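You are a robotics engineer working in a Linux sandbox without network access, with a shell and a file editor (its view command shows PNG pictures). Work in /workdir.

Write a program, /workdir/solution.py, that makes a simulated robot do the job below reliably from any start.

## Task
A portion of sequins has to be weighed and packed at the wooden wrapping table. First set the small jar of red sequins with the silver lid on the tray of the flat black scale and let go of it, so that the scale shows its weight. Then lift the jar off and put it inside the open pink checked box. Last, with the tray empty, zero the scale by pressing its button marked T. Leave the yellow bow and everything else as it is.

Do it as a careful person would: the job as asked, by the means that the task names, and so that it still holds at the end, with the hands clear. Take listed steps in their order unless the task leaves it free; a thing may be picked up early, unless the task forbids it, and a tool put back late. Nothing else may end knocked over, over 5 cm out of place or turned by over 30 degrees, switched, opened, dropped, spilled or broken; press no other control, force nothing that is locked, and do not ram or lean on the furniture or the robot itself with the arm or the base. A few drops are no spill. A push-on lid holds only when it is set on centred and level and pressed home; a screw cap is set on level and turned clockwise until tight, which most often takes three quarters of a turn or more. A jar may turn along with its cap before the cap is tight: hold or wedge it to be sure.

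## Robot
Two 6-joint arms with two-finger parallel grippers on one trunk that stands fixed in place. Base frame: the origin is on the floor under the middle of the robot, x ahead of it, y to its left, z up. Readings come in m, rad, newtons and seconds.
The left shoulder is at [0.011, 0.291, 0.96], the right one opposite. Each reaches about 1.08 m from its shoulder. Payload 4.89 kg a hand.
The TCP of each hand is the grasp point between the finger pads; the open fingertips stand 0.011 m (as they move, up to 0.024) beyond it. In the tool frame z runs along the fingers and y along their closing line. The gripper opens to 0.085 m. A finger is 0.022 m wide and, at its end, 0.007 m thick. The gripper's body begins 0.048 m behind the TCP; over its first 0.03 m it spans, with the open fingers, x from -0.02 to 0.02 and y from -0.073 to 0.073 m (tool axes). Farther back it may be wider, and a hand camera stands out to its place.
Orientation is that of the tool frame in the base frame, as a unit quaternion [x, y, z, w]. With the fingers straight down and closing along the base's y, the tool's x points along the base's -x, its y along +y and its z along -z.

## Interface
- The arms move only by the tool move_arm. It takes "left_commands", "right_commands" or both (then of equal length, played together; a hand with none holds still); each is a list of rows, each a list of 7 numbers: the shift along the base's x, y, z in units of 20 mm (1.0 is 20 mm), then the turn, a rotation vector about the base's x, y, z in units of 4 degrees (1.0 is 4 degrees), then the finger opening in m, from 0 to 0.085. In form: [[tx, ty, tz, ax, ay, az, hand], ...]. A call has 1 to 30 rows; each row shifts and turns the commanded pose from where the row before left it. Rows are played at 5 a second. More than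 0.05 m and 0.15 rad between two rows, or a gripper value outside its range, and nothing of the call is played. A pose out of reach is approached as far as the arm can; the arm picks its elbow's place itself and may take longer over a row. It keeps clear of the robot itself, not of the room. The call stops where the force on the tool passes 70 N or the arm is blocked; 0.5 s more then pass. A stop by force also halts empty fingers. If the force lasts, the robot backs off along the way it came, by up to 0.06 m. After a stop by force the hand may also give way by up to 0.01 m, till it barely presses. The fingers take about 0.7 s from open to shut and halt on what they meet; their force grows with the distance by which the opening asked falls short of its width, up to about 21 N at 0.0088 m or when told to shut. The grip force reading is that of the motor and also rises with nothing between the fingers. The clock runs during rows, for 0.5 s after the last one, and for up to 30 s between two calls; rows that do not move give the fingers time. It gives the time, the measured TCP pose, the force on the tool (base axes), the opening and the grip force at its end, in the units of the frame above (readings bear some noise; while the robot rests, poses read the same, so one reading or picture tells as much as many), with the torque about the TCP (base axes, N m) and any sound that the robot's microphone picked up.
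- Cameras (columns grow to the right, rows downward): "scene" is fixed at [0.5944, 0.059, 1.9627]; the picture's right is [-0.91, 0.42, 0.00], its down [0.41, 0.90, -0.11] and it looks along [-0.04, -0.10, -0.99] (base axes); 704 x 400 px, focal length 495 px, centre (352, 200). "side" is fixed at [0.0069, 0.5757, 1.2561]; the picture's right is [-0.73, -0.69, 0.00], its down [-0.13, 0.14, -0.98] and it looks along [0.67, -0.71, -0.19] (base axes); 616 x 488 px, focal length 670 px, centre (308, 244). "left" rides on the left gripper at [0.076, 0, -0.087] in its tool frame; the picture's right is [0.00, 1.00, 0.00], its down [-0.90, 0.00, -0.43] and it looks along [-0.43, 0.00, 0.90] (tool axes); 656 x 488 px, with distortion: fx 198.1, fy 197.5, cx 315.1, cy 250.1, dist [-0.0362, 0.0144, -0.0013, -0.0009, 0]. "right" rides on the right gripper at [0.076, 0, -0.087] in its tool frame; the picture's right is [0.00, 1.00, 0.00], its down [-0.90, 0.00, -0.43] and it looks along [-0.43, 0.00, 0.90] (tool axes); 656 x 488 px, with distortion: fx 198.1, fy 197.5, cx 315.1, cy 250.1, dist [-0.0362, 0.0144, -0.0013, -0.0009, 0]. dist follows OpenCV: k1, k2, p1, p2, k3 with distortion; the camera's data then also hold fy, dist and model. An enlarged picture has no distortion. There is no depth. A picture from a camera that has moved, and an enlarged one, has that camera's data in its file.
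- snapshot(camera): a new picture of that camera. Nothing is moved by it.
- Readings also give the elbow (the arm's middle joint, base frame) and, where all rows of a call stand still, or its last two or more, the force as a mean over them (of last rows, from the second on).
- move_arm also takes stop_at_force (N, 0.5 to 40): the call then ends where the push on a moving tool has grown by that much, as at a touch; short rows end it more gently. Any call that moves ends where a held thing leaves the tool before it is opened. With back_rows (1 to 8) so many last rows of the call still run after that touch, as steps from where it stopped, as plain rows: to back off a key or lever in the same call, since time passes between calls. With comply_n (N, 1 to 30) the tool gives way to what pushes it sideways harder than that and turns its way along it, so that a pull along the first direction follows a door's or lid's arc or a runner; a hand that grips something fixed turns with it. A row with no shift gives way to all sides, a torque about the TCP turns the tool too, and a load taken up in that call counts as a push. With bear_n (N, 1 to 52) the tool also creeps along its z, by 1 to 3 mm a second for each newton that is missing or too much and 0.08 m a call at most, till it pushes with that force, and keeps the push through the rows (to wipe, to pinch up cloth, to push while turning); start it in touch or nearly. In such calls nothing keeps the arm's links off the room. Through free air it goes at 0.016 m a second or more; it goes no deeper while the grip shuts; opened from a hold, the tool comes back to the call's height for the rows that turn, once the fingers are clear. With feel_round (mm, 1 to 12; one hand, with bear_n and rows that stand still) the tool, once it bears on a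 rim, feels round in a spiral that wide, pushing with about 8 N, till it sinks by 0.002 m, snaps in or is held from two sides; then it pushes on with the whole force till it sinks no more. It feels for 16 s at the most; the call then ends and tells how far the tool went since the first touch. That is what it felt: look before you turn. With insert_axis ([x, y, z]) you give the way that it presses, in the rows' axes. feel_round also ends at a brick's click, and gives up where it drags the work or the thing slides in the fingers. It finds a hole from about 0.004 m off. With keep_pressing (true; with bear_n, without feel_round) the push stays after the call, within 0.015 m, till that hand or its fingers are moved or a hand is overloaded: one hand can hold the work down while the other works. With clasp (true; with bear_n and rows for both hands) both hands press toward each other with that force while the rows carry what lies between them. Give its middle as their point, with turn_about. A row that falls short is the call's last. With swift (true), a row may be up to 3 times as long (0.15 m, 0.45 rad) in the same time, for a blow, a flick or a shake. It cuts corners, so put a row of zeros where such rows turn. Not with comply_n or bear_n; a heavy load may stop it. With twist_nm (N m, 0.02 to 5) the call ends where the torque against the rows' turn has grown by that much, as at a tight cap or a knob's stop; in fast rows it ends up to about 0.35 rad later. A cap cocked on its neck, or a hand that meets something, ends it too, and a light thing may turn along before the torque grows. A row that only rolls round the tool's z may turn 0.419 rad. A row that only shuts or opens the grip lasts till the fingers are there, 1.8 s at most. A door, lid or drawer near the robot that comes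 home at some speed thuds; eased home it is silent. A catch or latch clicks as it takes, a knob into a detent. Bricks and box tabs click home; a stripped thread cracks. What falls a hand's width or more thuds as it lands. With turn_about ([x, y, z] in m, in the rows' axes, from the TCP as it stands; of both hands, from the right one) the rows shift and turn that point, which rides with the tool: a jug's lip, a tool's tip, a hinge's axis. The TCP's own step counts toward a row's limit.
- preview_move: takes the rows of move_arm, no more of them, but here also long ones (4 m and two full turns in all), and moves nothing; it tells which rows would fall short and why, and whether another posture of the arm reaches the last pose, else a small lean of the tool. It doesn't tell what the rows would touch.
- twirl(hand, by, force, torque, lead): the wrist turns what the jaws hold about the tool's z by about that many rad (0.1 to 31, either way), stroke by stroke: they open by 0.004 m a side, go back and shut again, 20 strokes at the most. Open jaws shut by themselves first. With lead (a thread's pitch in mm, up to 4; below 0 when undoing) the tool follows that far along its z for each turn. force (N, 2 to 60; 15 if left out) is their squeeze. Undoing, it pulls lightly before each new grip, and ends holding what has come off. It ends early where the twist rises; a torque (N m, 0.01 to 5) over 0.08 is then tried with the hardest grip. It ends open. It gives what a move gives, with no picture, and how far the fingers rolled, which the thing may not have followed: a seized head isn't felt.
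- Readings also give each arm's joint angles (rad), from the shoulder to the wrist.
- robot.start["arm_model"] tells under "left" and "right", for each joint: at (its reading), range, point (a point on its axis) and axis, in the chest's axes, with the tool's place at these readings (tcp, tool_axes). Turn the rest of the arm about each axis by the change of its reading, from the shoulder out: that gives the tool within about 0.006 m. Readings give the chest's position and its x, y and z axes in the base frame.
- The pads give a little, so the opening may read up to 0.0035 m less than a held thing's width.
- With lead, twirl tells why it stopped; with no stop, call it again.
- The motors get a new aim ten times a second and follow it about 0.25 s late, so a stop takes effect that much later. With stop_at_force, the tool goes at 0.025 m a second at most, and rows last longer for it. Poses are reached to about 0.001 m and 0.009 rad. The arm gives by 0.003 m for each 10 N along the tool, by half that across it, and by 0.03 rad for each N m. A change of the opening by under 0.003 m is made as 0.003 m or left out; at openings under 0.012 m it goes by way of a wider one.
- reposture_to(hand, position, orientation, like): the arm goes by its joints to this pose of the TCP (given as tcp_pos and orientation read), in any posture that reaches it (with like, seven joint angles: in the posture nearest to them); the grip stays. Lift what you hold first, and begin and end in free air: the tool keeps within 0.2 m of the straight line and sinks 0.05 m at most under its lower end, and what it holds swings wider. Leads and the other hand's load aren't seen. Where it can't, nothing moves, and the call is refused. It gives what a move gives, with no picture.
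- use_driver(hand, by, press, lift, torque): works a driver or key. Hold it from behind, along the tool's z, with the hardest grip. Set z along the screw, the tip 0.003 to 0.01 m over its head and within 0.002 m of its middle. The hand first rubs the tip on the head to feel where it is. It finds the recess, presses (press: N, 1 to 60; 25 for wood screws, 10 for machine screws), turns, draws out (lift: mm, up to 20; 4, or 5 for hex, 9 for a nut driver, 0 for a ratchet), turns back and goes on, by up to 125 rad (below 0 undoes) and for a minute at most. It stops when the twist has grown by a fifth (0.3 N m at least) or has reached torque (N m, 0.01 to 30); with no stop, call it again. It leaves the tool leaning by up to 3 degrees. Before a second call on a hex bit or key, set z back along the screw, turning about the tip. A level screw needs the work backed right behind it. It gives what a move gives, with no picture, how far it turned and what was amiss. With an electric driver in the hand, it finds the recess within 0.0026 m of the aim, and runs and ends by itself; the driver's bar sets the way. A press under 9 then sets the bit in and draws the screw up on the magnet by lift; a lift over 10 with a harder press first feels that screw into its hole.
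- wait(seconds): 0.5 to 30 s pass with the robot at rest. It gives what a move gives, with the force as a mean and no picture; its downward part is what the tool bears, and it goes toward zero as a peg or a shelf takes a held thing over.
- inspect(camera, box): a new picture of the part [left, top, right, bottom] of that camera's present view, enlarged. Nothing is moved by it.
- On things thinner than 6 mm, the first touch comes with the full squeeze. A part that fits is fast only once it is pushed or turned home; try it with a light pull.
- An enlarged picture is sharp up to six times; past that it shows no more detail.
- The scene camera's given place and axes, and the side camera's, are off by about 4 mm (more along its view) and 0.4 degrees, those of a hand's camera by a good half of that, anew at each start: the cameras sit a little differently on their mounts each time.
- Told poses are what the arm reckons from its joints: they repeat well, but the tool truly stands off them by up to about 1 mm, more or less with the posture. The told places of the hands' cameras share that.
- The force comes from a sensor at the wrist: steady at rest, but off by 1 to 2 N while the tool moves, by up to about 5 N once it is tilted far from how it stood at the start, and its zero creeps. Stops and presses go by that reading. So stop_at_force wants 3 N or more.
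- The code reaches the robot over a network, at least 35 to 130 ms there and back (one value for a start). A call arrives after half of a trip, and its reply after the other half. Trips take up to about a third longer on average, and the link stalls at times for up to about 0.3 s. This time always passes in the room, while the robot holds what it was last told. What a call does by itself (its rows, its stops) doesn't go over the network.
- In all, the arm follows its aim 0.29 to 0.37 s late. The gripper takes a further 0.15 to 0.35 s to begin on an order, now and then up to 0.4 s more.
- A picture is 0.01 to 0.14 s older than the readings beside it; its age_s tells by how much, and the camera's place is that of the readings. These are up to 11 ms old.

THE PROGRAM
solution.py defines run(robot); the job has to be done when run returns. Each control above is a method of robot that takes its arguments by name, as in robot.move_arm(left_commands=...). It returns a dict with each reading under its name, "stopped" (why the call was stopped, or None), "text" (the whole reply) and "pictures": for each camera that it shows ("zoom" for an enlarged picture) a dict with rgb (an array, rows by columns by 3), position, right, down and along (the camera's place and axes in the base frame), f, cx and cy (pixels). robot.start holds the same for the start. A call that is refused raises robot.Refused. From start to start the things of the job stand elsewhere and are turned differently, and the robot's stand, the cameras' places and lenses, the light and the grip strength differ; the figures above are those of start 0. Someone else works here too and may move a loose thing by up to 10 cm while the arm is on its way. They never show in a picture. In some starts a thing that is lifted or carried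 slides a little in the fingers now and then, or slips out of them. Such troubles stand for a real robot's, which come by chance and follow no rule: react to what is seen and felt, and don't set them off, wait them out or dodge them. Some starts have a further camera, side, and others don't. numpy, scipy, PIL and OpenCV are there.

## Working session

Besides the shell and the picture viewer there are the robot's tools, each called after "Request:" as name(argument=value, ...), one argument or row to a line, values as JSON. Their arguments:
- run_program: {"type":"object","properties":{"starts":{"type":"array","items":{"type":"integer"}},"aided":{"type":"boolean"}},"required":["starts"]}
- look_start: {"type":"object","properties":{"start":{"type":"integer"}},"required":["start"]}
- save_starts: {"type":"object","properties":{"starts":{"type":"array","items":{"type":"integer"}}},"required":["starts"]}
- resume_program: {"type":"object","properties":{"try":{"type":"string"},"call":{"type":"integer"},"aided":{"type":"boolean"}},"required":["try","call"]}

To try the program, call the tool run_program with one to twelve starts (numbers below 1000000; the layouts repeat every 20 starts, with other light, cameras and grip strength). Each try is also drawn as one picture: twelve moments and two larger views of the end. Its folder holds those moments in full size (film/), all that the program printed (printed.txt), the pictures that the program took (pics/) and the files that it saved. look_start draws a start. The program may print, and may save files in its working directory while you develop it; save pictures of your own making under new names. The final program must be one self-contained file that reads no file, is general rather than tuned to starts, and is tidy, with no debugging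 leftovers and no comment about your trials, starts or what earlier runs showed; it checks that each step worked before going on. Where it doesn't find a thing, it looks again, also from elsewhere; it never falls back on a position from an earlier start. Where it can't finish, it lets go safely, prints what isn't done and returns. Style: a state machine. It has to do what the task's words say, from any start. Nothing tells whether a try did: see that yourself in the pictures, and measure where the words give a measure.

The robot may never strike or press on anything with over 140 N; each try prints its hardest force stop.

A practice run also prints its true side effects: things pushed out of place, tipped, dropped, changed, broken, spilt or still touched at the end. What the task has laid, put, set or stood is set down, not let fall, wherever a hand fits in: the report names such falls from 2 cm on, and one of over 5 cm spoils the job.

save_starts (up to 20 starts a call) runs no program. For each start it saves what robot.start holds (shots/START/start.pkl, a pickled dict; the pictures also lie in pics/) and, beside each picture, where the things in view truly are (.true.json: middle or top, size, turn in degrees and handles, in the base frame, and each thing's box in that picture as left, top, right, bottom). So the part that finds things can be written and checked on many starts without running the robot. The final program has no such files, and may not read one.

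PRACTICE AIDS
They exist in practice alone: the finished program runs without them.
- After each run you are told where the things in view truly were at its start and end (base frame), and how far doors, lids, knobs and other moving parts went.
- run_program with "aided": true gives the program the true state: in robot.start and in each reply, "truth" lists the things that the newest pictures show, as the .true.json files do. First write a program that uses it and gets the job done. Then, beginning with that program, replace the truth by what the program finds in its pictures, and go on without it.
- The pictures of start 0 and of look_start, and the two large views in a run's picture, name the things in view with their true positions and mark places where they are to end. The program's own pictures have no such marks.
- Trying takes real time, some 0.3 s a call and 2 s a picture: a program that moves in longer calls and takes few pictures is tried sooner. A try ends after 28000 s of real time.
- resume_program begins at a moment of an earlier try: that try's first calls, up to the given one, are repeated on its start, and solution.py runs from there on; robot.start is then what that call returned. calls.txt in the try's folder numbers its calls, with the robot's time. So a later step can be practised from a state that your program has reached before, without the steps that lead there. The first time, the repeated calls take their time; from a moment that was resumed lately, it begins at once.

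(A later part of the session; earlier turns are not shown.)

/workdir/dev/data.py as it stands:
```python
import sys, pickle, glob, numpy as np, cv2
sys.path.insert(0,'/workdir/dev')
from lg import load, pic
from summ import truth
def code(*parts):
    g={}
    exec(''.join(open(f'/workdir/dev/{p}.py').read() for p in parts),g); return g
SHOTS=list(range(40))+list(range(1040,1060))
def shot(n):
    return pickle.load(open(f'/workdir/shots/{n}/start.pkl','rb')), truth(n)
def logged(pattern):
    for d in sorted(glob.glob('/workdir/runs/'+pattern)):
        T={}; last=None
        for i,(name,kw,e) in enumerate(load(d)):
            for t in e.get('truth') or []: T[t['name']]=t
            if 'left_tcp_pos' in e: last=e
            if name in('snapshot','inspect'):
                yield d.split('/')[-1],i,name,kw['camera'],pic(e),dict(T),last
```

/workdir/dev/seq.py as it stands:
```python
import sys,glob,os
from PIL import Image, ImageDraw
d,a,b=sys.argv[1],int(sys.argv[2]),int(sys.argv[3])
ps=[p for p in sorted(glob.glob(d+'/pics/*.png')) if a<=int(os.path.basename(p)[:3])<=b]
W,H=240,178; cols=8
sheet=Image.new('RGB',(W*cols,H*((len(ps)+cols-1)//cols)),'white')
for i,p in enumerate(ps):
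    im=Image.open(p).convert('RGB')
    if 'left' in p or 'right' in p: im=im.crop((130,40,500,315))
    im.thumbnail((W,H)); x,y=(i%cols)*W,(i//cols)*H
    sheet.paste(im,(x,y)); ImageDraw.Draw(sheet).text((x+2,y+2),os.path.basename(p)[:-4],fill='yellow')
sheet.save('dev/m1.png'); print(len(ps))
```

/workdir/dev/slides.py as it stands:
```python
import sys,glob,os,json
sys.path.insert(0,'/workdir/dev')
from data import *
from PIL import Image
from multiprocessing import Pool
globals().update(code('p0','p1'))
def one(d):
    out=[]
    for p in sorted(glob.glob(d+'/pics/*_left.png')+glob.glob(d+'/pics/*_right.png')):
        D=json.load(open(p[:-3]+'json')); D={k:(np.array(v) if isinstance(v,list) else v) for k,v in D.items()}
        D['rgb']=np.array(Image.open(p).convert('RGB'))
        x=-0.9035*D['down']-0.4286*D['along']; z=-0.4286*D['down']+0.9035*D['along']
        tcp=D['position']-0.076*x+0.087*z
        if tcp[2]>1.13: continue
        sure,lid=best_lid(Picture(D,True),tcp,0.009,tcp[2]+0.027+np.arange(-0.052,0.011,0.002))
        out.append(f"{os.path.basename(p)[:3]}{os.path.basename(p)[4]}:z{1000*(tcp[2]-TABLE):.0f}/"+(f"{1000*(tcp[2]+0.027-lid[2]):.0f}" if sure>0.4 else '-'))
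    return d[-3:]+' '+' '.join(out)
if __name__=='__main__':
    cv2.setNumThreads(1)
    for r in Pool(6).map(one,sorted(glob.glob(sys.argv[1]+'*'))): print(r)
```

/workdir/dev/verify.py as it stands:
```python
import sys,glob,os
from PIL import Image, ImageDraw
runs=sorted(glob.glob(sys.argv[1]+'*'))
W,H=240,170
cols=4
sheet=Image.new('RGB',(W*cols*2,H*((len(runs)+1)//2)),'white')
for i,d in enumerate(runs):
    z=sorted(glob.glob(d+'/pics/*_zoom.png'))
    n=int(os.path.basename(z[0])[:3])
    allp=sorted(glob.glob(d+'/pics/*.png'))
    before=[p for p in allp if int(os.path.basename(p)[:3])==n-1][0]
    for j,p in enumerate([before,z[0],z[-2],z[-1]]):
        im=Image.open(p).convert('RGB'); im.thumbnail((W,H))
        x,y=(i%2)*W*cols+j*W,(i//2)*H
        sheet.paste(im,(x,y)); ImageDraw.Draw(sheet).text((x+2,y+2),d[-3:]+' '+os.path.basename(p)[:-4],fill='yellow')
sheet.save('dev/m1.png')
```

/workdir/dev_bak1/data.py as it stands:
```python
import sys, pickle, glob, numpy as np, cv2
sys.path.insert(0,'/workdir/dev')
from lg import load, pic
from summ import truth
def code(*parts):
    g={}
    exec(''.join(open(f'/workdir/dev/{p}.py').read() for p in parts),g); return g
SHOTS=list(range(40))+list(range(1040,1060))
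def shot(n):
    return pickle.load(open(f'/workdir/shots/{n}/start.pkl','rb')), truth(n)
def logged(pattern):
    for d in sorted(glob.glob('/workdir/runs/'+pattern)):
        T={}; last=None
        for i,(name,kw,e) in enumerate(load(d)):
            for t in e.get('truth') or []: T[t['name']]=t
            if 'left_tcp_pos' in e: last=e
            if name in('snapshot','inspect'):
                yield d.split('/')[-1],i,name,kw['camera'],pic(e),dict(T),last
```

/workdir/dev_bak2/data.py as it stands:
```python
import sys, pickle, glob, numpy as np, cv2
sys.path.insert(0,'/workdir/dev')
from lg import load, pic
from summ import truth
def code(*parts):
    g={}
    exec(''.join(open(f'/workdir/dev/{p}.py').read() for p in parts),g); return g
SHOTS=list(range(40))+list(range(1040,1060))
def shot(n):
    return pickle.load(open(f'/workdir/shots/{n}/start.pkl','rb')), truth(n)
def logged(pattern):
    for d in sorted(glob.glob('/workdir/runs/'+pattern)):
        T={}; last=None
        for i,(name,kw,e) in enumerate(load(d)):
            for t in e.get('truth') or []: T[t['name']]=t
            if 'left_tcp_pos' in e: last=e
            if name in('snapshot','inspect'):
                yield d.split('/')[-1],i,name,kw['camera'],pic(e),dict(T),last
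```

Request:
run_program(
  starts=[300,301,302,303,304,305,306,307,308,309],
  aided=false,
)

```text
start 300: the program ran to its end; ended at 123 s after 96 calls; force stops 0; side effects: none; picture: runs/020_start300/film.png
truly, at the start (base frame, m): sequin jar middle [0.556, -0.107, 0.912], turned 125.0 degrees; postal scale pan top [0.768, 0.17, 0.898], turned -90.0 degrees; bow box middle [0.725, -0.213, 0.935], turned -3.0 degrees; postal scale tare button middle [0.664, 0.115, 0.899], slid to -0.0 (shut 0.0, open 0.002)
truly, at the end (base frame, m): sequin jar middle [0.753, -0.216, 0.923], turned 96.0 degrees; postal scale pan top [0.768, 0.17, 0.898], turned -90.0 degrees; bow box middle [0.725, -0.213, 0.935], turned -3.0 degrees; postal scale tare button middle [0.664, 0.115, 0.899], slid to -0.0 (shut 0.0, open 0.002); lid middle [0.63, 0.6, 0.979], turned 90.0 degrees; glue stick middle [0.61, 0.34, 0.928], turned 90.0 degrees; brush glass middle [0.65, 0.48, 0.926], turned 90.0 degrees; wooden plaque middle [0.58, -0.6, 0.889], turned 90.0 degrees; paste jar middle [0.63, 0.6, 0.931], turned 90.0 degrees
truly, parts that move: postal scale tare button slides from 0 (shut) to 2 (open) mm: -0 at the start, -0 to 1.5 on the way, -0 at the end; pegs drawer slides from 0 (shut) to 105 (open) mm: 0 at the start, 0 to 0 on the way, 0 at the end; spare keys drawer slides from 0 (shut) to 105 (open) mm: 0 at the start, 0 to 0 on the way, 0 at the end; springs drawer slides from 0 (shut) to 105 (open) mm: -0 at the start, -0 to -0 on the way, -0 at the end; cable ties drawer slides from 0 (shut) to 105 (open) mm: 0 at the start, 0 to 0 on the way, 0 at the end; anchors drawer slides from 0 (shut) to 105 (open) mm: -0 at the start,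 -0 to -0 on the way, -0 at the end; staples drawer slides from 0 (shut) to 105 (open) mm: 0 at the start, 0 to 0 on the way, 0 at the end; screw eyes drawer slides from 0 (shut) to 105 (open) mm: 0 at the start, 0 to 0 on the way, 0 at the end
Jar weighed and packed, scale zeroed.

start 301: the program ran to its end; ended at 121 s after 102 calls; force stops 0; side effects: none; picture: runs/020_start301/film.png
truly, at the start (base frame, m): sequin jar middle [0.585, -0.073, 0.912], turned 24.0 degrees; postal scale pan top [0.768, 0.17, 0.898], turned -90.0 degrees; bow box middle [0.655, -0.291, 0.935], turned 48.0 degrees; postal scale tare button middle [0.664, 0.115, 0.899], slid to -0.0 (shut 0.0, open 0.002); envelope middle [0.657, -0.293, 0.889], turned 47.0 degrees; envelope middle [0.657, -0.287, 0.885], turned 48.0 degrees
truly, at the end (base frame, m): sequin jar middle [0.674, -0.278, 0.923], turned 23.0 degrees; postal scale pan top [0.768, 0.17, 0.898], turned -90.0 degrees; bow box middle [0.655, -0.291, 0.935], turned 48.0 degrees; postal scale tare button middle [0.664, 0.115, 0.899], slid to -0.0 (shut 0.0, open 0.002); lid middle [0.63, 0.6, 0.979], turned 90.0 degrees; glue stick middle [0.61, 0.34, 0.928], turned 90.0 degrees; brush glass middle [0.65, 0.48, 0.926], turned 90.0 degrees; wooden plaque middle [0.58, -0.6, 0.889], turned 90.0 degrees; paste jar middle [0.63, 0.6, 0.931], turned 90.0 degrees; envelope middle [0.657, -0.293, 0.889], turned 47.0 degrees; envelope middle [0.657, -0.287, 0.885], turned 48.0 degrees
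truly, parts that move: postal scale tare button slides from 0 (shut) to 2 (open) mm: -0 at the start, -0 to 1.5 on the way, -0 at the end; spare keys drawer slides from 0 (shut) to 105 (open) mm: 0 at the start, 0 to 0 on the way, 0 at the end; rivets drawer slides from 0 (shut) to 105 (open) mm: 0 at the start, 0 to 0 on the way, 0 at the end; staples drawer slides from 0 (shut) to 105 (open) mm: 0 at the start, 0 to 0 on the way, 0 at the end; clips drawer slides from 0 (shut) to 105 (open) mm: 0 at the start, 0 to 0 on the way, 0 at the end; pegs drawer slides from 0 (shut) to 105 (open) mm: 0 at the start, 0 to 0 on the way, 0 at the end; dowels drawer slides from 0 (shut) to 105 (open) mm: 0 at the start, 0 to 0 on the way, 0 at the end; chains drawer slides from 0 (shut) to 105 (open) mm: -0 at the start, -0 to -0 on the way, -0 at the end
Jar weighed and packed, scale zeroed.

start 302: the program ran to its end; ended at 160 s after 134 calls; force stops 0; side effects: none; picture: runs/020_start302/film.png
truly, at the start (base frame, m): sequin jar middle [0.591, 0.145, 0.912], turned -107.0 degrees; postal scale pan top [0.768, 0.22, 0.898], turned -90.0 degrees; bow box middle [0.682, -0.287, 0.935], turned 147.0 degrees; postal scale tare button middle [0.664, 0.165, 0.899], slid to -0.0 (shut 0.0, open 0.002); glue stick middle [0.61, 0.39, 0.928], turned 90.0 degrees
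truly, at the end (base frame, m): sequin jar middle [0.664, -0.273, 0.923], turned -57.0 degrees; postal scale pan top [0.768, 0.22, 0.898], turned -90.0 degrees; bow box middle [0.682, -0.287, 0.935], turned 147.0 degrees; postal scale tare button middle [0.664, 0.165, 0.899], slid to -0.0 (shut 0.0, open 0.002); glue stick middle [0.61, 0.39, 0.928], turned 90.0 degrees; wooden plaque middle [0.58, -0.55, 0.889], turned 90.0 degrees; lid middle [0.63, 0.65, 0.979], turned 90.0 degrees; brush glass middle [0.65, 0.53, 0.926], turned 90.0 degrees; paint bottle middle [0.404, -0.857, 1.249], turned 179.0 degrees; paint bottle middle [0.464, -0.852, 1.249], turned 179.0 degrees; paint bottle middle [0.304, -0.861, 1.249], turned 174.0 degrees; envelope middle [0.678, -0.286, 0.885], turned 148.0 degrees; paint bottle middle [0.518, -0.861, 1.249], turned -173.0 degrees; envelope middle [0.683, -0.284, 0.889], turned 146.0 degrees; paint bottle middle [0.252, -0.854, 1.249], turned 179.0 degrees
truly, parts that move: postal scale tare button slides from 0 (shut) to 2 (open) mm: -0 at the start, -0 to 1.6 on the way, -0 at the end; pegs drawer slides from 0 (shut) to 105 (open) mm: 0 at the start, 0 to 0 on the way, 0 at the end; chains drawer slides from 0 (shut) to 105 (open) mm: -0 at the start, -0 to -0 on the way, -0 at the end; bumpers drawer slides from 0 (shut) to 105 (open) mm: 0 at the start, 0 to 0 on the way, 0 at the end; corks drawer slides from 0 (shut) to 105 (open) mm: 0 at the start, 0 to 0 on the way, 0 at the end; dowels drawer slides from 0 (shut) to 105 (open) mm: 0 at the start, 0 to 0 on the way, 0 at the end; bulbs drawer slides from 0 (shut) to 105 (open) mm: 0 at the start, 0 to 0 on the way, 0 at the end; rivets drawer slides from 0 (shut) to 105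 (open) mm: 0 at the start, 0 to 0 on the way, 0 at the end
Jar weighed and packed, scale zeroed.

start 303: the program ran to its end; ended at 107 s after 93 calls; force stops 0; side effects: none; picture: runs/020_start303/film.png
truly, at the start (base frame, m): sequin jar middle [0.66, 0.083, 0.912], turned -100.0 degrees; postal scale pan top [0.768, 0.22, 0.898], turned -90.0 degrees; bow box middle [0.702, -0.185, 0.935], turned 78.0 degrees; postal scale tare button middle [0.664, 0.165, 0.899], slid to -0.0 (shut 0.0, open 0.002); glue stick middle [0.61, 0.39, 0.928], turned 90.0 degrees
truly, at the end (base frame, m): sequin jar middle [0.701, -0.206, 0.923], turned -47.0 degrees; postal scale pan top [0.768, 0.22, 0.898], turned -90.0 degrees; bow box middle [0.702, -0.185, 0.935], turned 78.0 degrees; postal scale tare button middle [0.664, 0.165, 0.899], slid to -0.0 (shut 0.0, open 0.002); glue stick middle [0.61, 0.39, 0.928], turned 90.0 degrees; wooden plaque middle [0.58, -0.55, 0.889], turned 90.0 degrees; brush glass middle [0.65, 0.53, 0.926], turned 90.0 degrees; paint bottle middle [0.404, -0.857, 1.249], turned 179.0 degrees; paint bottle middle [0.463, -0.852, 1.249], turned 179.0 degrees; paint bottle middle [0.304, -0.861, 1.249], turned 174.0 degrees; paint bottle middle [0.518, -0.861, 1.249], turned -173.0 degrees; paint bottle middle [0.252, -0.854, 1.249], turned 179.0 degrees
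truly, parts that move: postal scale tare button slides from 0 (shut) to 2 (open) mm: -0 at the start, -0 to 1.6 on the way, -0 at the end; rivets drawer slides from 0 (shut) to 105 (open) mm: 0 at the start, 0 to 0 on the way, 0 at the end; spare keys drawer slides from 0 (shut) to 105 (open) mm: 0 at the start, 0 to 0 on the way, 0 at the end; clips drawer slides from 0 (shut) to 105 (open) mm: 0 at the start, 0 to 0 on the way, 0 at the end; pegs drawer slides from 0 (shut) to 105 (open) mm: 0 at the start, 0 to 0 on the way, 0 at the end; bumpers drawer slides from 0 (shut) to 105 (open) mm: 0 at the start, 0 to 0 on the way, 0 at the end; springs drawer slides from 0 (shut) to 105 (open) mm: -0 at the start, -0 to -0 on the way, -0 at the end; cable ties drawer slides from 0 (shut) to 105 (open) mm: 0 at the start, 0 to 0 on the way, 0 at the end
Jar weighed and packed, scale zeroed.

start 304: the program ran to its end; ended at 248 s after 170 calls; force stops 0; side effects: none; picture: runs/020_start304/film.png
truly, at the start (base frame, m): sequin jar middle [0.741, -0.062, 0.912], turned -176.0 degrees; postal scale pan top [0.768, 0.17, 0.898], turned -90.0 degrees; bow box middle [0.752, -0.273, 0.935], turned 0.0 degrees; postal scale tare button middle [0.664, 0.115, 0.899], slid to -0.0 (shut 0.0, open 0.002); glue stick middle [0.61, 0.34, 0.928], turned 90.0 degrees; postal scale middle [0.75, 0.17, 0.889], turned -90.0 degrees; brush glass middle [0.65, 0.48, 0.926], turned 90.0 degrees
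truly, at the end (base frame, m): sequin jar middle [0.751, -0.278, 0.923], turned 122.0 degrees; postal scale pan top [0.768, 0.17, 0.898], turned -90.0 degrees; bow box middle [0.752, -0.273, 0.935], turned 0.0 degrees; postal scale tare button middle [0.664, 0.115, 0.899], slid to -0.0 (shut 0.0, open 0.002); glue stick middle [0.61, 0.34, 0.928], turned 90.0 degrees; brush glass middle [0.65, 0.48, 0.926], turned 90.0 degrees; wooden plaque middle [0.58, -0.6, 0.889], turned 90.0 degrees
truly, parts that move: postal scale tare button slides from 0 (shut) to 2 (open) mm: -0 at the start, -0 to 1.5 on the way, -0 at the end; spare keys drawer slides from 0 (shut) to 105 (open) mm: 0 at the start, 0 to 0 on the way, 0 at the end; staples drawer slides from 0 (shut) to 105 (open) mm: 0 at the start, 0 to 0 on the way, 0 at the end; rivets drawer slides from 0 (shut) to 105 (open) mm: 0 at the start, 0 to 0 on the way, 0 at the end; screw eyes drawer slides from 0 (shut) to 105 (open) mm: 0 at the start, 0 to 0 on the way, 0 at the end; clips drawer slides from 0 (shut) to 105 (open) mm: 0 at the start, 0 to 0 on the way, 0 at the end; hearts drawer slides from 0 (shut) to 105 (open) mm: -0 at the start, -0 to -0 on the way, -0 at the end; pegs drawer slides from 0 (shut) to 105 (open) mm: 0 at the start, 0 to 0 on the way, 0 at the end
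Jar weighed and packed, scale zeroed.

start 305: the program ran to its end; ended at 117 s after 99 calls; force stops 0; side effects: none; picture: runs/020_start305/film.png
truly, at the start (base frame, m): sequin jar middle [0.679, -0.046, 0.912], turned 83.0 degrees; postal scale pan top [0.768, 0.22, 0.898], turned -90.0 degrees; bow box middle [0.649, -0.278, 0.935], turned 59.0 degrees; postal scale tare button middle [0.664, 0.165, 0.899], slid to -0.0 (shut 0.0, open 0.002)
truly, at the end (base frame, m): sequin jar middle [0.635, -0.298, 0.923], turned 113.0 degrees; postal scale pan top [0.768, 0.22, 0.898], turned -90.0 degrees; bow box middle [0.649, -0.278, 0.935], turned 59.0 degrees; postal scale tare button middle [0.664, 0.165, 0.899], slid to -0.0 (shut 0.0, open 0.002); glue stick middle [0.61, 0.39, 0.928], turned 90.0 degrees; wooden plaque middle [0.58, -0.55, 0.889], turned 90.0 degrees; lid middle [0.63, 0.65, 0.979], turned 90.0 degrees; brush glass middle [0.65, 0.53, 0.926], turned 90.0 degrees; paste jar middle [0.63, 0.65, 0.931], turned 90.0 degrees; paint bottle middle [0.404, -0.857, 1.249], turned 179.0 degrees; paint bottle middle [0.463, -0.852, 1.249], turned 179.0 degrees; envelope middle [0.652, -0.279, 0.889], turned 58.0 degrees; envelope middle [0.65, -0.274, 0.885], turned 60.0 degrees; paint bottle middle [0.304, -0.861, 1.249], turned 174.0 degrees; paint bottle middle [0.518, -0.861, 1.249], turned -173.0 degrees; paint bottle middle [0.252, -0.854, 1.249], turned 179.0 degrees
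truly, parts that move: postal scale tare button slides from 0 (shut) to 2 (open) mm: -0 at the start, -0 to 1.6 on the way, -0 at the end; spare keys drawer slides from 0 (shut) to 105 (open) mm: 0 at the start, 0 to 0 on the way, 0 at the end; staples drawer slides from 0 (shut) to 105 (open) mm: 0 at the start, 0 to 0 on the way, 0 at the end; screw eyes drawer slides from 0 (shut) to 105 (open) mm: 0 at the start, 0 to 0 on the way, 0 at the end; hearts drawer slides from 0 (shut) to 105 (open) mm: -0 at the start, -0 to -0 on the way, -0 at the end; rivets drawer slides from 0 (shut) to 105 (open) mm: 0 at the start, 0 to 0 on the way, 0 at the end; corks drawer slides from 0 (shut) to 105 (open) mm: 0 at the start, 0 to 0 on the way, 0 at the end; bumpers drawer slides from 0 (shut) to 105 (open) mm: 0 at the start, 0 to 0 on the way, 0 at the end
Jar weighed and packed, scale zeroed.

start 306: the program ran to its end; ended at 130 s after 114 calls; force stops 0; side effects: none; picture: runs/020_start306/film.png
truly, at the start (base frame, m): sequin jar middle [0.583, 0.175, 0.912], turned 105.0 degrees; postal scale pan top [0.768, 0.27, 0.898], turned -90.0 degrees; bow box middle [0.674, -0.118, 0.935], turned 103.0 degrees; postal scale tare button middle [0.664, 0.215, 0.899], slid to -0.0 (shut 0.0, open 0.002); glue stick middle [0.61, 0.44, 0.928], turned 90.0 degrees; envelope middle [0.672, -0.114, 0.885], turned 104.0 degrees; envelope middle [0.677, -0.117, 0.889], turned 102.0 degrees
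truly, at the end (base frame, m): sequin jar middle [0.678, -0.112, 0.923], turned 178.0 degrees; postal scale pan top [0.768, 0.27, 0.898], turned -90.0 degrees; bow box middle [0.674, -0.118, 0.935], turned 103.0 degrees; postal scale tare button middle [0.664, 0.215, 0.899], slid to -0.0 (shut 0.0, open 0.002); glue stick middle [0.61, 0.44, 0.928], turned 90.0 degrees; wooden plaque middle [0.58, -0.5, 0.889], turned 90.0 degrees; paint bottle middle [0.404, -0.807, 1.249], turned 179.0 degrees; paint bottle middle [0.463, -0.802, 1.249], turned 179.0 degrees; brush glass middle [0.65, 0.58, 0.926], turned 90.0 degrees; paint bottle middle [0.304, -0.811, 1.249], turned 174.0 degrees; paint bottle middle [0.518, -0.811, 1.249], turned -173.0 degrees; paint bottle middle [0.252, -0.804, 1.249], turned 179.0 degrees; paint bottle middle [0.207, -0.807, 1.249], turned 174.0 degrees; paint bottle middle [0.623, -0.809, 1.249], turned 173.0 degrees; bead jar middle [0.34, -0.892, 1.232], turned -175.0 degrees; glitter jar middle [0.438, -0.896, 1.232], turned -174.0 degrees
truly, parts that move: postal scale tare button slides from 0 (shut) to 2 (open) mm: -0 at the start, -0 to 1.6 on the way, -0 at the end; chains drawer slides from 0 (shut) to 105 (open) mm: -0 at the start, -0 to -0 on the way, -0 at the end; pegs drawer slides from 0 (shut) to 105 (open) mm: 0 at the start, 0 to 0 on the way, 0 at the end; bumpers drawer slides from 0 (shut) to 105 (open) mm: 0 at the start, 0 to 0 on the way, 0 at the end; corks drawer slides from 0 (shut) to 105 (open) mm: 0 at the start, 0 to 0 on the way, 0 at the end; dowels drawer slides from 0 (shut) to 105 (open) mm: 0 at the start, 0 to 0 on the way, 0 at the end; rivets drawer slides from 0 (shut) to 105 (open) mm: 0 at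 the start, 0 to 0 on the way, 0 at the end; bulbs drawer slides from 0 (shut) to 105 (open) mm: 0 at the start, 0 to 0 on the way, 0 at the end
Jar weighed and packed, scale zeroed.

start 307: the program ran to its end; ended at 104 s after 93 calls; force stops 0; side effects: none; picture: runs/020_start307/film.png
truly, at the start (base frame, m): sequin jar middle [0.555, 0.289, 0.912], turned 31.0 degrees; postal scale pan top [0.768, 0.27, 0.898], turned -90.0 degrees; bow box middle [0.655, -0.079, 0.935], turned -99.0 degrees; postal scale tare button middle [0.664, 0.215, 0.899], slid to -0.0 (shut 0.0, open 0.002); envelope middle [0.652, -0.079, 0.889], turned -100.0 degrees; envelope middle [0.656, -0.083, 0.885], turned -98.0 degrees; glue stick middle [0.61, 0.44, 0.928], turned 90.0 degrees
truly, at the end (base frame, m): sequin jar middle [0.66, -0.082, 0.923], turned 84.0 degrees; postal scale pan top [0.768, 0.27, 0.898], turned -90.0 degrees; bow box middle [0.655, -0.079, 0.935], turned -99.0 degrees; postal scale tare button middle [0.664, 0.215, 0.899], slid to -0.0 (shut 0.0, open 0.002); glue stick middle [0.61, 0.44, 0.928], turned 90.0 degrees; wooden plaque middle [0.58, -0.5, 0.889], turned 90.0 degrees; paint bottle middle [0.404, -0.807, 1.249], turned 179.0 degrees; paint bottle middle [0.463, -0.802, 1.249], turned 179.0 degrees; brush glass middle [0.65, 0.58, 0.926], turned 90.0 degrees; paint bottle middle [0.304, -0.811, 1.249], turned 174.0 degrees; lid middle [0.63, 0.7, 0.979], turned 90.0 degrees; paint bottle middle [0.518, -0.811, 1.249], turned -173.0 degrees; paint bottle middle [0.252, -0.804, 1.249], turned 179.0 degrees; paint bottle middle [0.207, -0.807, 1.249], turned 174.0 degrees; paste jar middle [0.63, 0.7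, 0.931], turned 90.0 degrees; paint bottle middle [0.623, -0.809, 1.249], turned 173.0 degrees
truly, parts that move: postal scale tare button slides from 0 (shut) to 2 (open) mm: -0 at the start, -0 to 1.6 on the way, -0 at the end; chains drawer slides from 0 (shut) to 105 (open) mm: -0 at the start, -0 to -0 on the way, -0 at the end; pegs drawer slides from 0 (shut) to 105 (open) mm: 0 at the start, 0 to 0 on the way, 0 at the end; bumpers drawer slides from 0 (shut) to 105 (open) mm: 0 at the start, 0 to 0 on the way, 0 at the end; corks drawer slides from 0 (shut) to 105 (open) mm: 0 at the start, 0 to 0 on the way, 0 at the end; bulbs drawer slides from 0 (shut) to 105 (open) mm: 0 at the start, 0 to 0 on the way, 0 at the end; springs drawer slides from 0 (shut) to 105 (open) mm: -0 at the start, -0 to -0 on the way, -0 at the end; hand vacuum power button slides from 0 (shut) to 2 (open) mm: -0 at the start, -0 to -0 on the way, -0 at the end
Jar weighed and packed, scale zeroed.

start 308: the program ran to its end; ended at 144 s after 110 calls; force stops 0; side effects: none; picture: runs/020_start308/film.png
truly, at the start (base frame, m): sequin jar middle [0.76, 0.075, 0.912], turned -105.0 degrees; postal scale pan top [0.768, 0.22, 0.898], turned -90.0 degrees; bow box middle [0.707, -0.218, 0.935], turned 172.0 degrees; postal scale tare button middle [0.664, 0.165, 0.899], slid to -0.0 (shut 0.0, open 0.002); glue stick middle [0.61, 0.39, 0.928], turned 90.0 degrees; postal scale middle [0.75, 0.22, 0.889], turned -90.0 degrees; brush glass middle [0.65, 0.53, 0.926], turned 90.0 degrees
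truly, at the end (base frame, m): sequin jar middle [0.683, -0.207, 0.923], turned -36.0 degrees; postal scale pan top [0.768, 0.22, 0.898], turned -90.0 degrees; bow box middle [0.707, -0.218, 0.935], turned 172.0 degrees; postal scale tare button middle [0.664, 0.165, 0.899], slid to -0.0 (shut 0.0, open 0.002); glue stick middle [0.61, 0.39, 0.928], turned 90.0 degrees; wooden plaque middle [0.58, -0.55, 0.889], turned 90.0 degrees; lid middle [0.63, 0.65, 0.979], turned 90.0 degrees; brush glass middle [0.65, 0.53, 0.926], turned 90.0 degrees; paste jar middle [0.63, 0.65, 0.931], turned 90.0 degrees; paint bottle middle [0.404, -0.857, 1.249], turned 179.0 degrees; paint bottle middle [0.463, -0.852, 1.249], turned 179.0 degrees; paint bottle middle [0.304, -0.861, 1.249], turned 174.0 degrees; paint bottle middle [0.518, -0.861, 1.249], turned -173.0 degrees; paint bottle middle [0.252, -0.854, 1.249], turned 179.0 degrees
truly, parts that move: postal scale tare button slides from 0 (shut) to 2 (open) mm: -0 at the start, -0 to 1.6 on the way, -0 at the end; rivets drawer slides from 0 (shut) to 105 (open) mm: 0 at the start, 0 to 0 on the way, 0 at the end; spare keys drawer slides from 0 (shut) to 105 (open) mm: 0 at the start, 0 to 0 on the way, 0 at the end; clips drawer slides from 0 (shut) to 105 (open) mm: 0 at the start, 0 to 0 on the way, 0 at the end; staples drawer slides from 0 (shut) to 105 (open) mm: 0 at the start, 0 to 0 on the way, 0 at the end; pegs drawer slides from 0 (shut) to 105 (open) mm: 0 at the start, 0 to 0 on the way, 0 at the end; dowels drawer slides from 0 (shut) to 105 (open) mm: 0 at the start, 0 to 0 on the way, 0 at the end; knobs drawer slides from 0 (shut) to 105 (open) mm: 0 at the start, 0 to 0 on the way, 0 at the end
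Jar weighed and packed, scale zeroed.

start 309: the program ran to its end; ended at 112 s after 93 calls; force stops 0; side effects: none; picture: runs/020_start309/film.png
truly, at the start (base frame, m): sequin jar middle [0.662, 0.006, 0.912], turned 105.0 degrees; postal scale pan top [0.768, 0.22, 0.898], turned -90.0 degrees; bow box middle [0.641, -0.164, 0.935], turned 96.0 degrees; postal scale tare button middle [0.664, 0.165, 0.899], slid to -0.0 (shut 0.0, open 0.002)
truly, at the end (base frame, m): sequin jar middle [0.642, -0.163, 0.923], turned -114.0 degrees; postal scale pan top [0.768, 0.22, 0.898], turned -90.0 degrees; bow box middle [0.641, -0.164, 0.935], turned 96.0 degrees; postal scale tare button middle [0.664, 0.165, 0.899], slid to -0.0 (shut 0.0, open 0.002); glue stick middle [0.61, 0.39, 0.928], turned 90.0 degrees; wooden plaque middle [0.58, -0.55, 0.889], turned 90.0 degrees; brush glass middle [0.65, 0.53, 0.926], turned 90.0 degrees; paint bottle middle [0.404, -0.857, 1.249], turned 179.0 degrees; paint bottle middle [0.463, -0.852, 1.249], turned 179.0 degrees; paint bottle middle [0.304, -0.861, 1.249], turned 174.0 degrees; paint bottle middle [0.518, -0.861, 1.249], turned -173.0 degrees; paint bottle middle [0.252, -0.854, 1.249], turned 179.0 degrees
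truly, parts that move: postal scale tare button slides from 0 (shut) to 2 (open) mm: -0 at the start, -0 to 1.6 on the way, -0 at the end; spare keys drawer slides from 0 (shut) to 105 (open) mm: 0 at the start, 0 to 0 on the way, 0 at the end; staples drawer slides from 0 (shut) to 105 (open) mm: 0 at the start, 0 to 0 on the way, 0 at the end; rivets drawer slides from 0 (shut) to 105 (open) mm: 0 at the start, 0 to 0 on the way, 0 at the end; clips drawer slides from 0 (shut) to 105 (open) mm: 0 at the start, 0 to 0 on the way, 0 at the end; pegs drawer slides from 0 (shut) to 105 (open) mm: 0 at the start, 0 to 0 on the way, 0 at the end; chains drawer slides from 0 (shut) to 105 (open) mm: -0 at the start, -0 to -0 on the way, -0 at the end; dowels drawer slides from 0 (shut) to 105 (open) mm: 0 at the start, 0 to 0 on the way, 0 at the end
Jar weighed and packed, scale zeroed.
```

```bash
cd /workdir; python3 dev/verify.py runs/020_; cp dev/m1.png dev/m2.png; sed -i 's/tcp,0.009,tcp/tcp,0.02,tcp/; s/Pool(6)/Pool(2)/' dev/slides.py; python3 dev/slides.py runs/020_ | sed 's/[0-9][0-9][0-9]\([lr]\):z/\1/g'
```

```text
300 l127/- l87/46 l37/-4 l37/-2 l49/-2 l49/-2 l71/-2 l67/-2 l67/-2 l67/-2 l66/-2 l68/-2 l66/-2 l55/-2 l144/- l144/- r146/- r105/44 r56/-2 r56/-2 r68/-2 r67/-2 r68/-2 r68/-2 r68/-2 r116/-2 r198/-2 r198/0 r49/-2 r138/- r135/- r105/- r124/-
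301 l127/- l127/- l87/46 l36/-4 l36/-4 l48/-4 l50/-4 l49/-4 l49/-4 l67/-4 l68/-2 l66/-4 l67/-2 l67/-4 l55/-6 l145/- l145/- r145/- r105/52 r56/4 r56/4 r67/2 r69/4 r67/4 r68/4 r68/4 r67/4 r68/4 r103/4 r197/4 r198/6 r48/4 r138/- r134/- r105/- r124/-
302 l126/- l127/- l88/50 l36/0 l36/0 l49/0 l67/0 l66/0 l67/0 l66/0 l67/0 l67/-2 l54/0 l145/- l144/- r145/- r106/- r146/- r105/48 r57/0 r57/0 r67/10 r67/10 r145/- r145/- r106/48 r56/-2 r56/0 r67/0 r69/12 r69/12 r146/- r146/- r106/48 r56/-2 r56/0 r66/0 r69/0 r67/0 r68/0 r68/0 r68/0 r94/0 r197/0 r198/0 r50/0 r139/- l133/- l104/- l123/-
303 l126/- l87/52 l36/2 l36/2 l49/8 l56/8 l55/8 l72/8 l74/8 l72/10 l73/8 l61/8 l145/- l145/- l145/- l105/50 l55/2 l55/2 l67/2 l67/2 l67/4 l66/2 l67/4 l66/4 l142/4 l197/4 l196/4 l48/4 l138/- l134/- l104/- l124/-
304 l127/- r127/- r88/48 r38/-4 r38/-4 r85/-2 r68/-4 r67/-2 r68/- r68/- r67/- r67/- r56/- r146/- r145/- r146/- r105/44 r55/-4 r56/-4 r67/-4 r67/-2 r67/-2 r68/-2 r67/-4 r117/-2 r198/-2 r197/- l119/- l119/- l133/- l54/- l53/- l54/- l29/- l127/- l120/- l120/- l54/- l54/-8 l33/-8 l126/- r127/- r88/46 r37/-4 r37/-4 r49/-4 r49/-2 r74/6 r58/6 r120/4 r205/6 r207/6 r57/6 r138/- r135/- r105/- r124/-
305 l127/- l127/- l86/44 l38/-4 l38/-2 l49/-2 l49/-2 l48/-2 l67/-4 l66/-2 l67/-4 l68/-4 l56/-4 l145/- l145/- l145/- l104/42 l55/-6 l56/-6 l66/-6 l67/-6 l67/-4 l66/-4 l68/-4 l67/-4 l67/-4 l66/-4 l133/-4 l197/-4 l196/-4 l49/-4 l137/- l134/- l104/- l123/-
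306 l127/- l87/- l126/- l87/52 l37/2 l37/4 l48/4 l67/2 l67/2 l67/2 l67/14 l67/14 l145/- l145/- l104/50 l56/4 l56/4 l67/4 l67/4 l56/4 l145/- l144/- l145/- l105/52 l54/2 l55/2 l66/6 l67/6 l67/6 l73/6 l73/8 l73/6 l78/6 l143/6 l203/6 l204/6 l53/6 l138/- l134/- l104/- l123/-
307 l126/- l86/52 l38/4 l38/4 l49/4 l67/4 l67/4 l66/4 l66/4 l68/4 l67/4 l56/4 l144/- l144/- l145/- l105/52 l54/2 l55/2 l67/2 l67/2 l67/2 l67/2 l66/2 l88/2 l147/2 l197/2 l197/4 l47/2 l138/- l134/- l104/- l123/-
308 l127/- l87/52 l37/2 l37/4 l48/14 l45/12 l127/- l126/- l87/52 l36/4 l36/2 l48/2 l67/2 l66/2 l67/2 l67/2 l66/2 l54/4 l144/-6 l144/0 r145/- r105/48 r55/-2 r55/-2 r67/-2 r68/-2 r67/-2 r68/-2 r67/-2 r82/-2 r116/0 r198/-2 r197/0 r49/0 r139/- l133/- l104/- l123/-
309 l126/- l87/50 l36/0 l36/0 l49/0 l49/0 l68/2 l67/2 l67/2 l66/2 l68/2 l54/2 l145/- l145/- l144/- l105/50 l54/0 l54/0 l67/2 l67/2 l67/0 l67/2 l67/2 l66/0 l136/0 l197/0 l197/2 l48/0 l138/- l134/- l103/- l123/-
```

View /workdir/dev/m2.png

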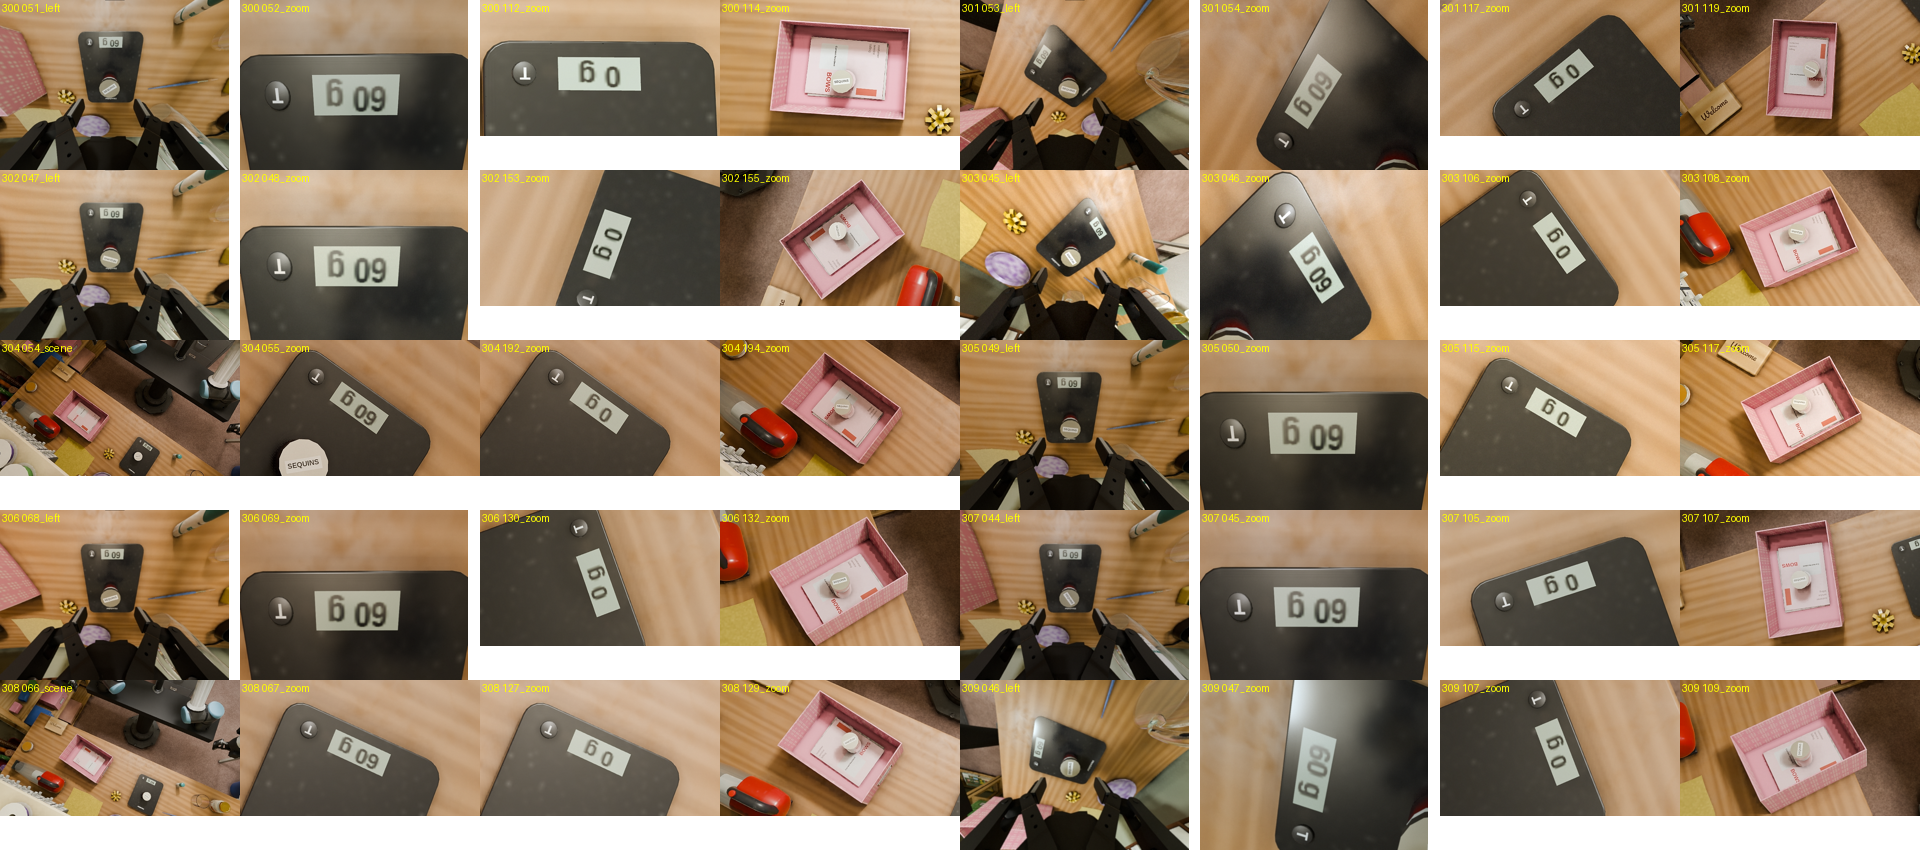

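```bash
cd /workdir; python3 dev/seq.py runs/020_start304 80 178
```

```text
39
```

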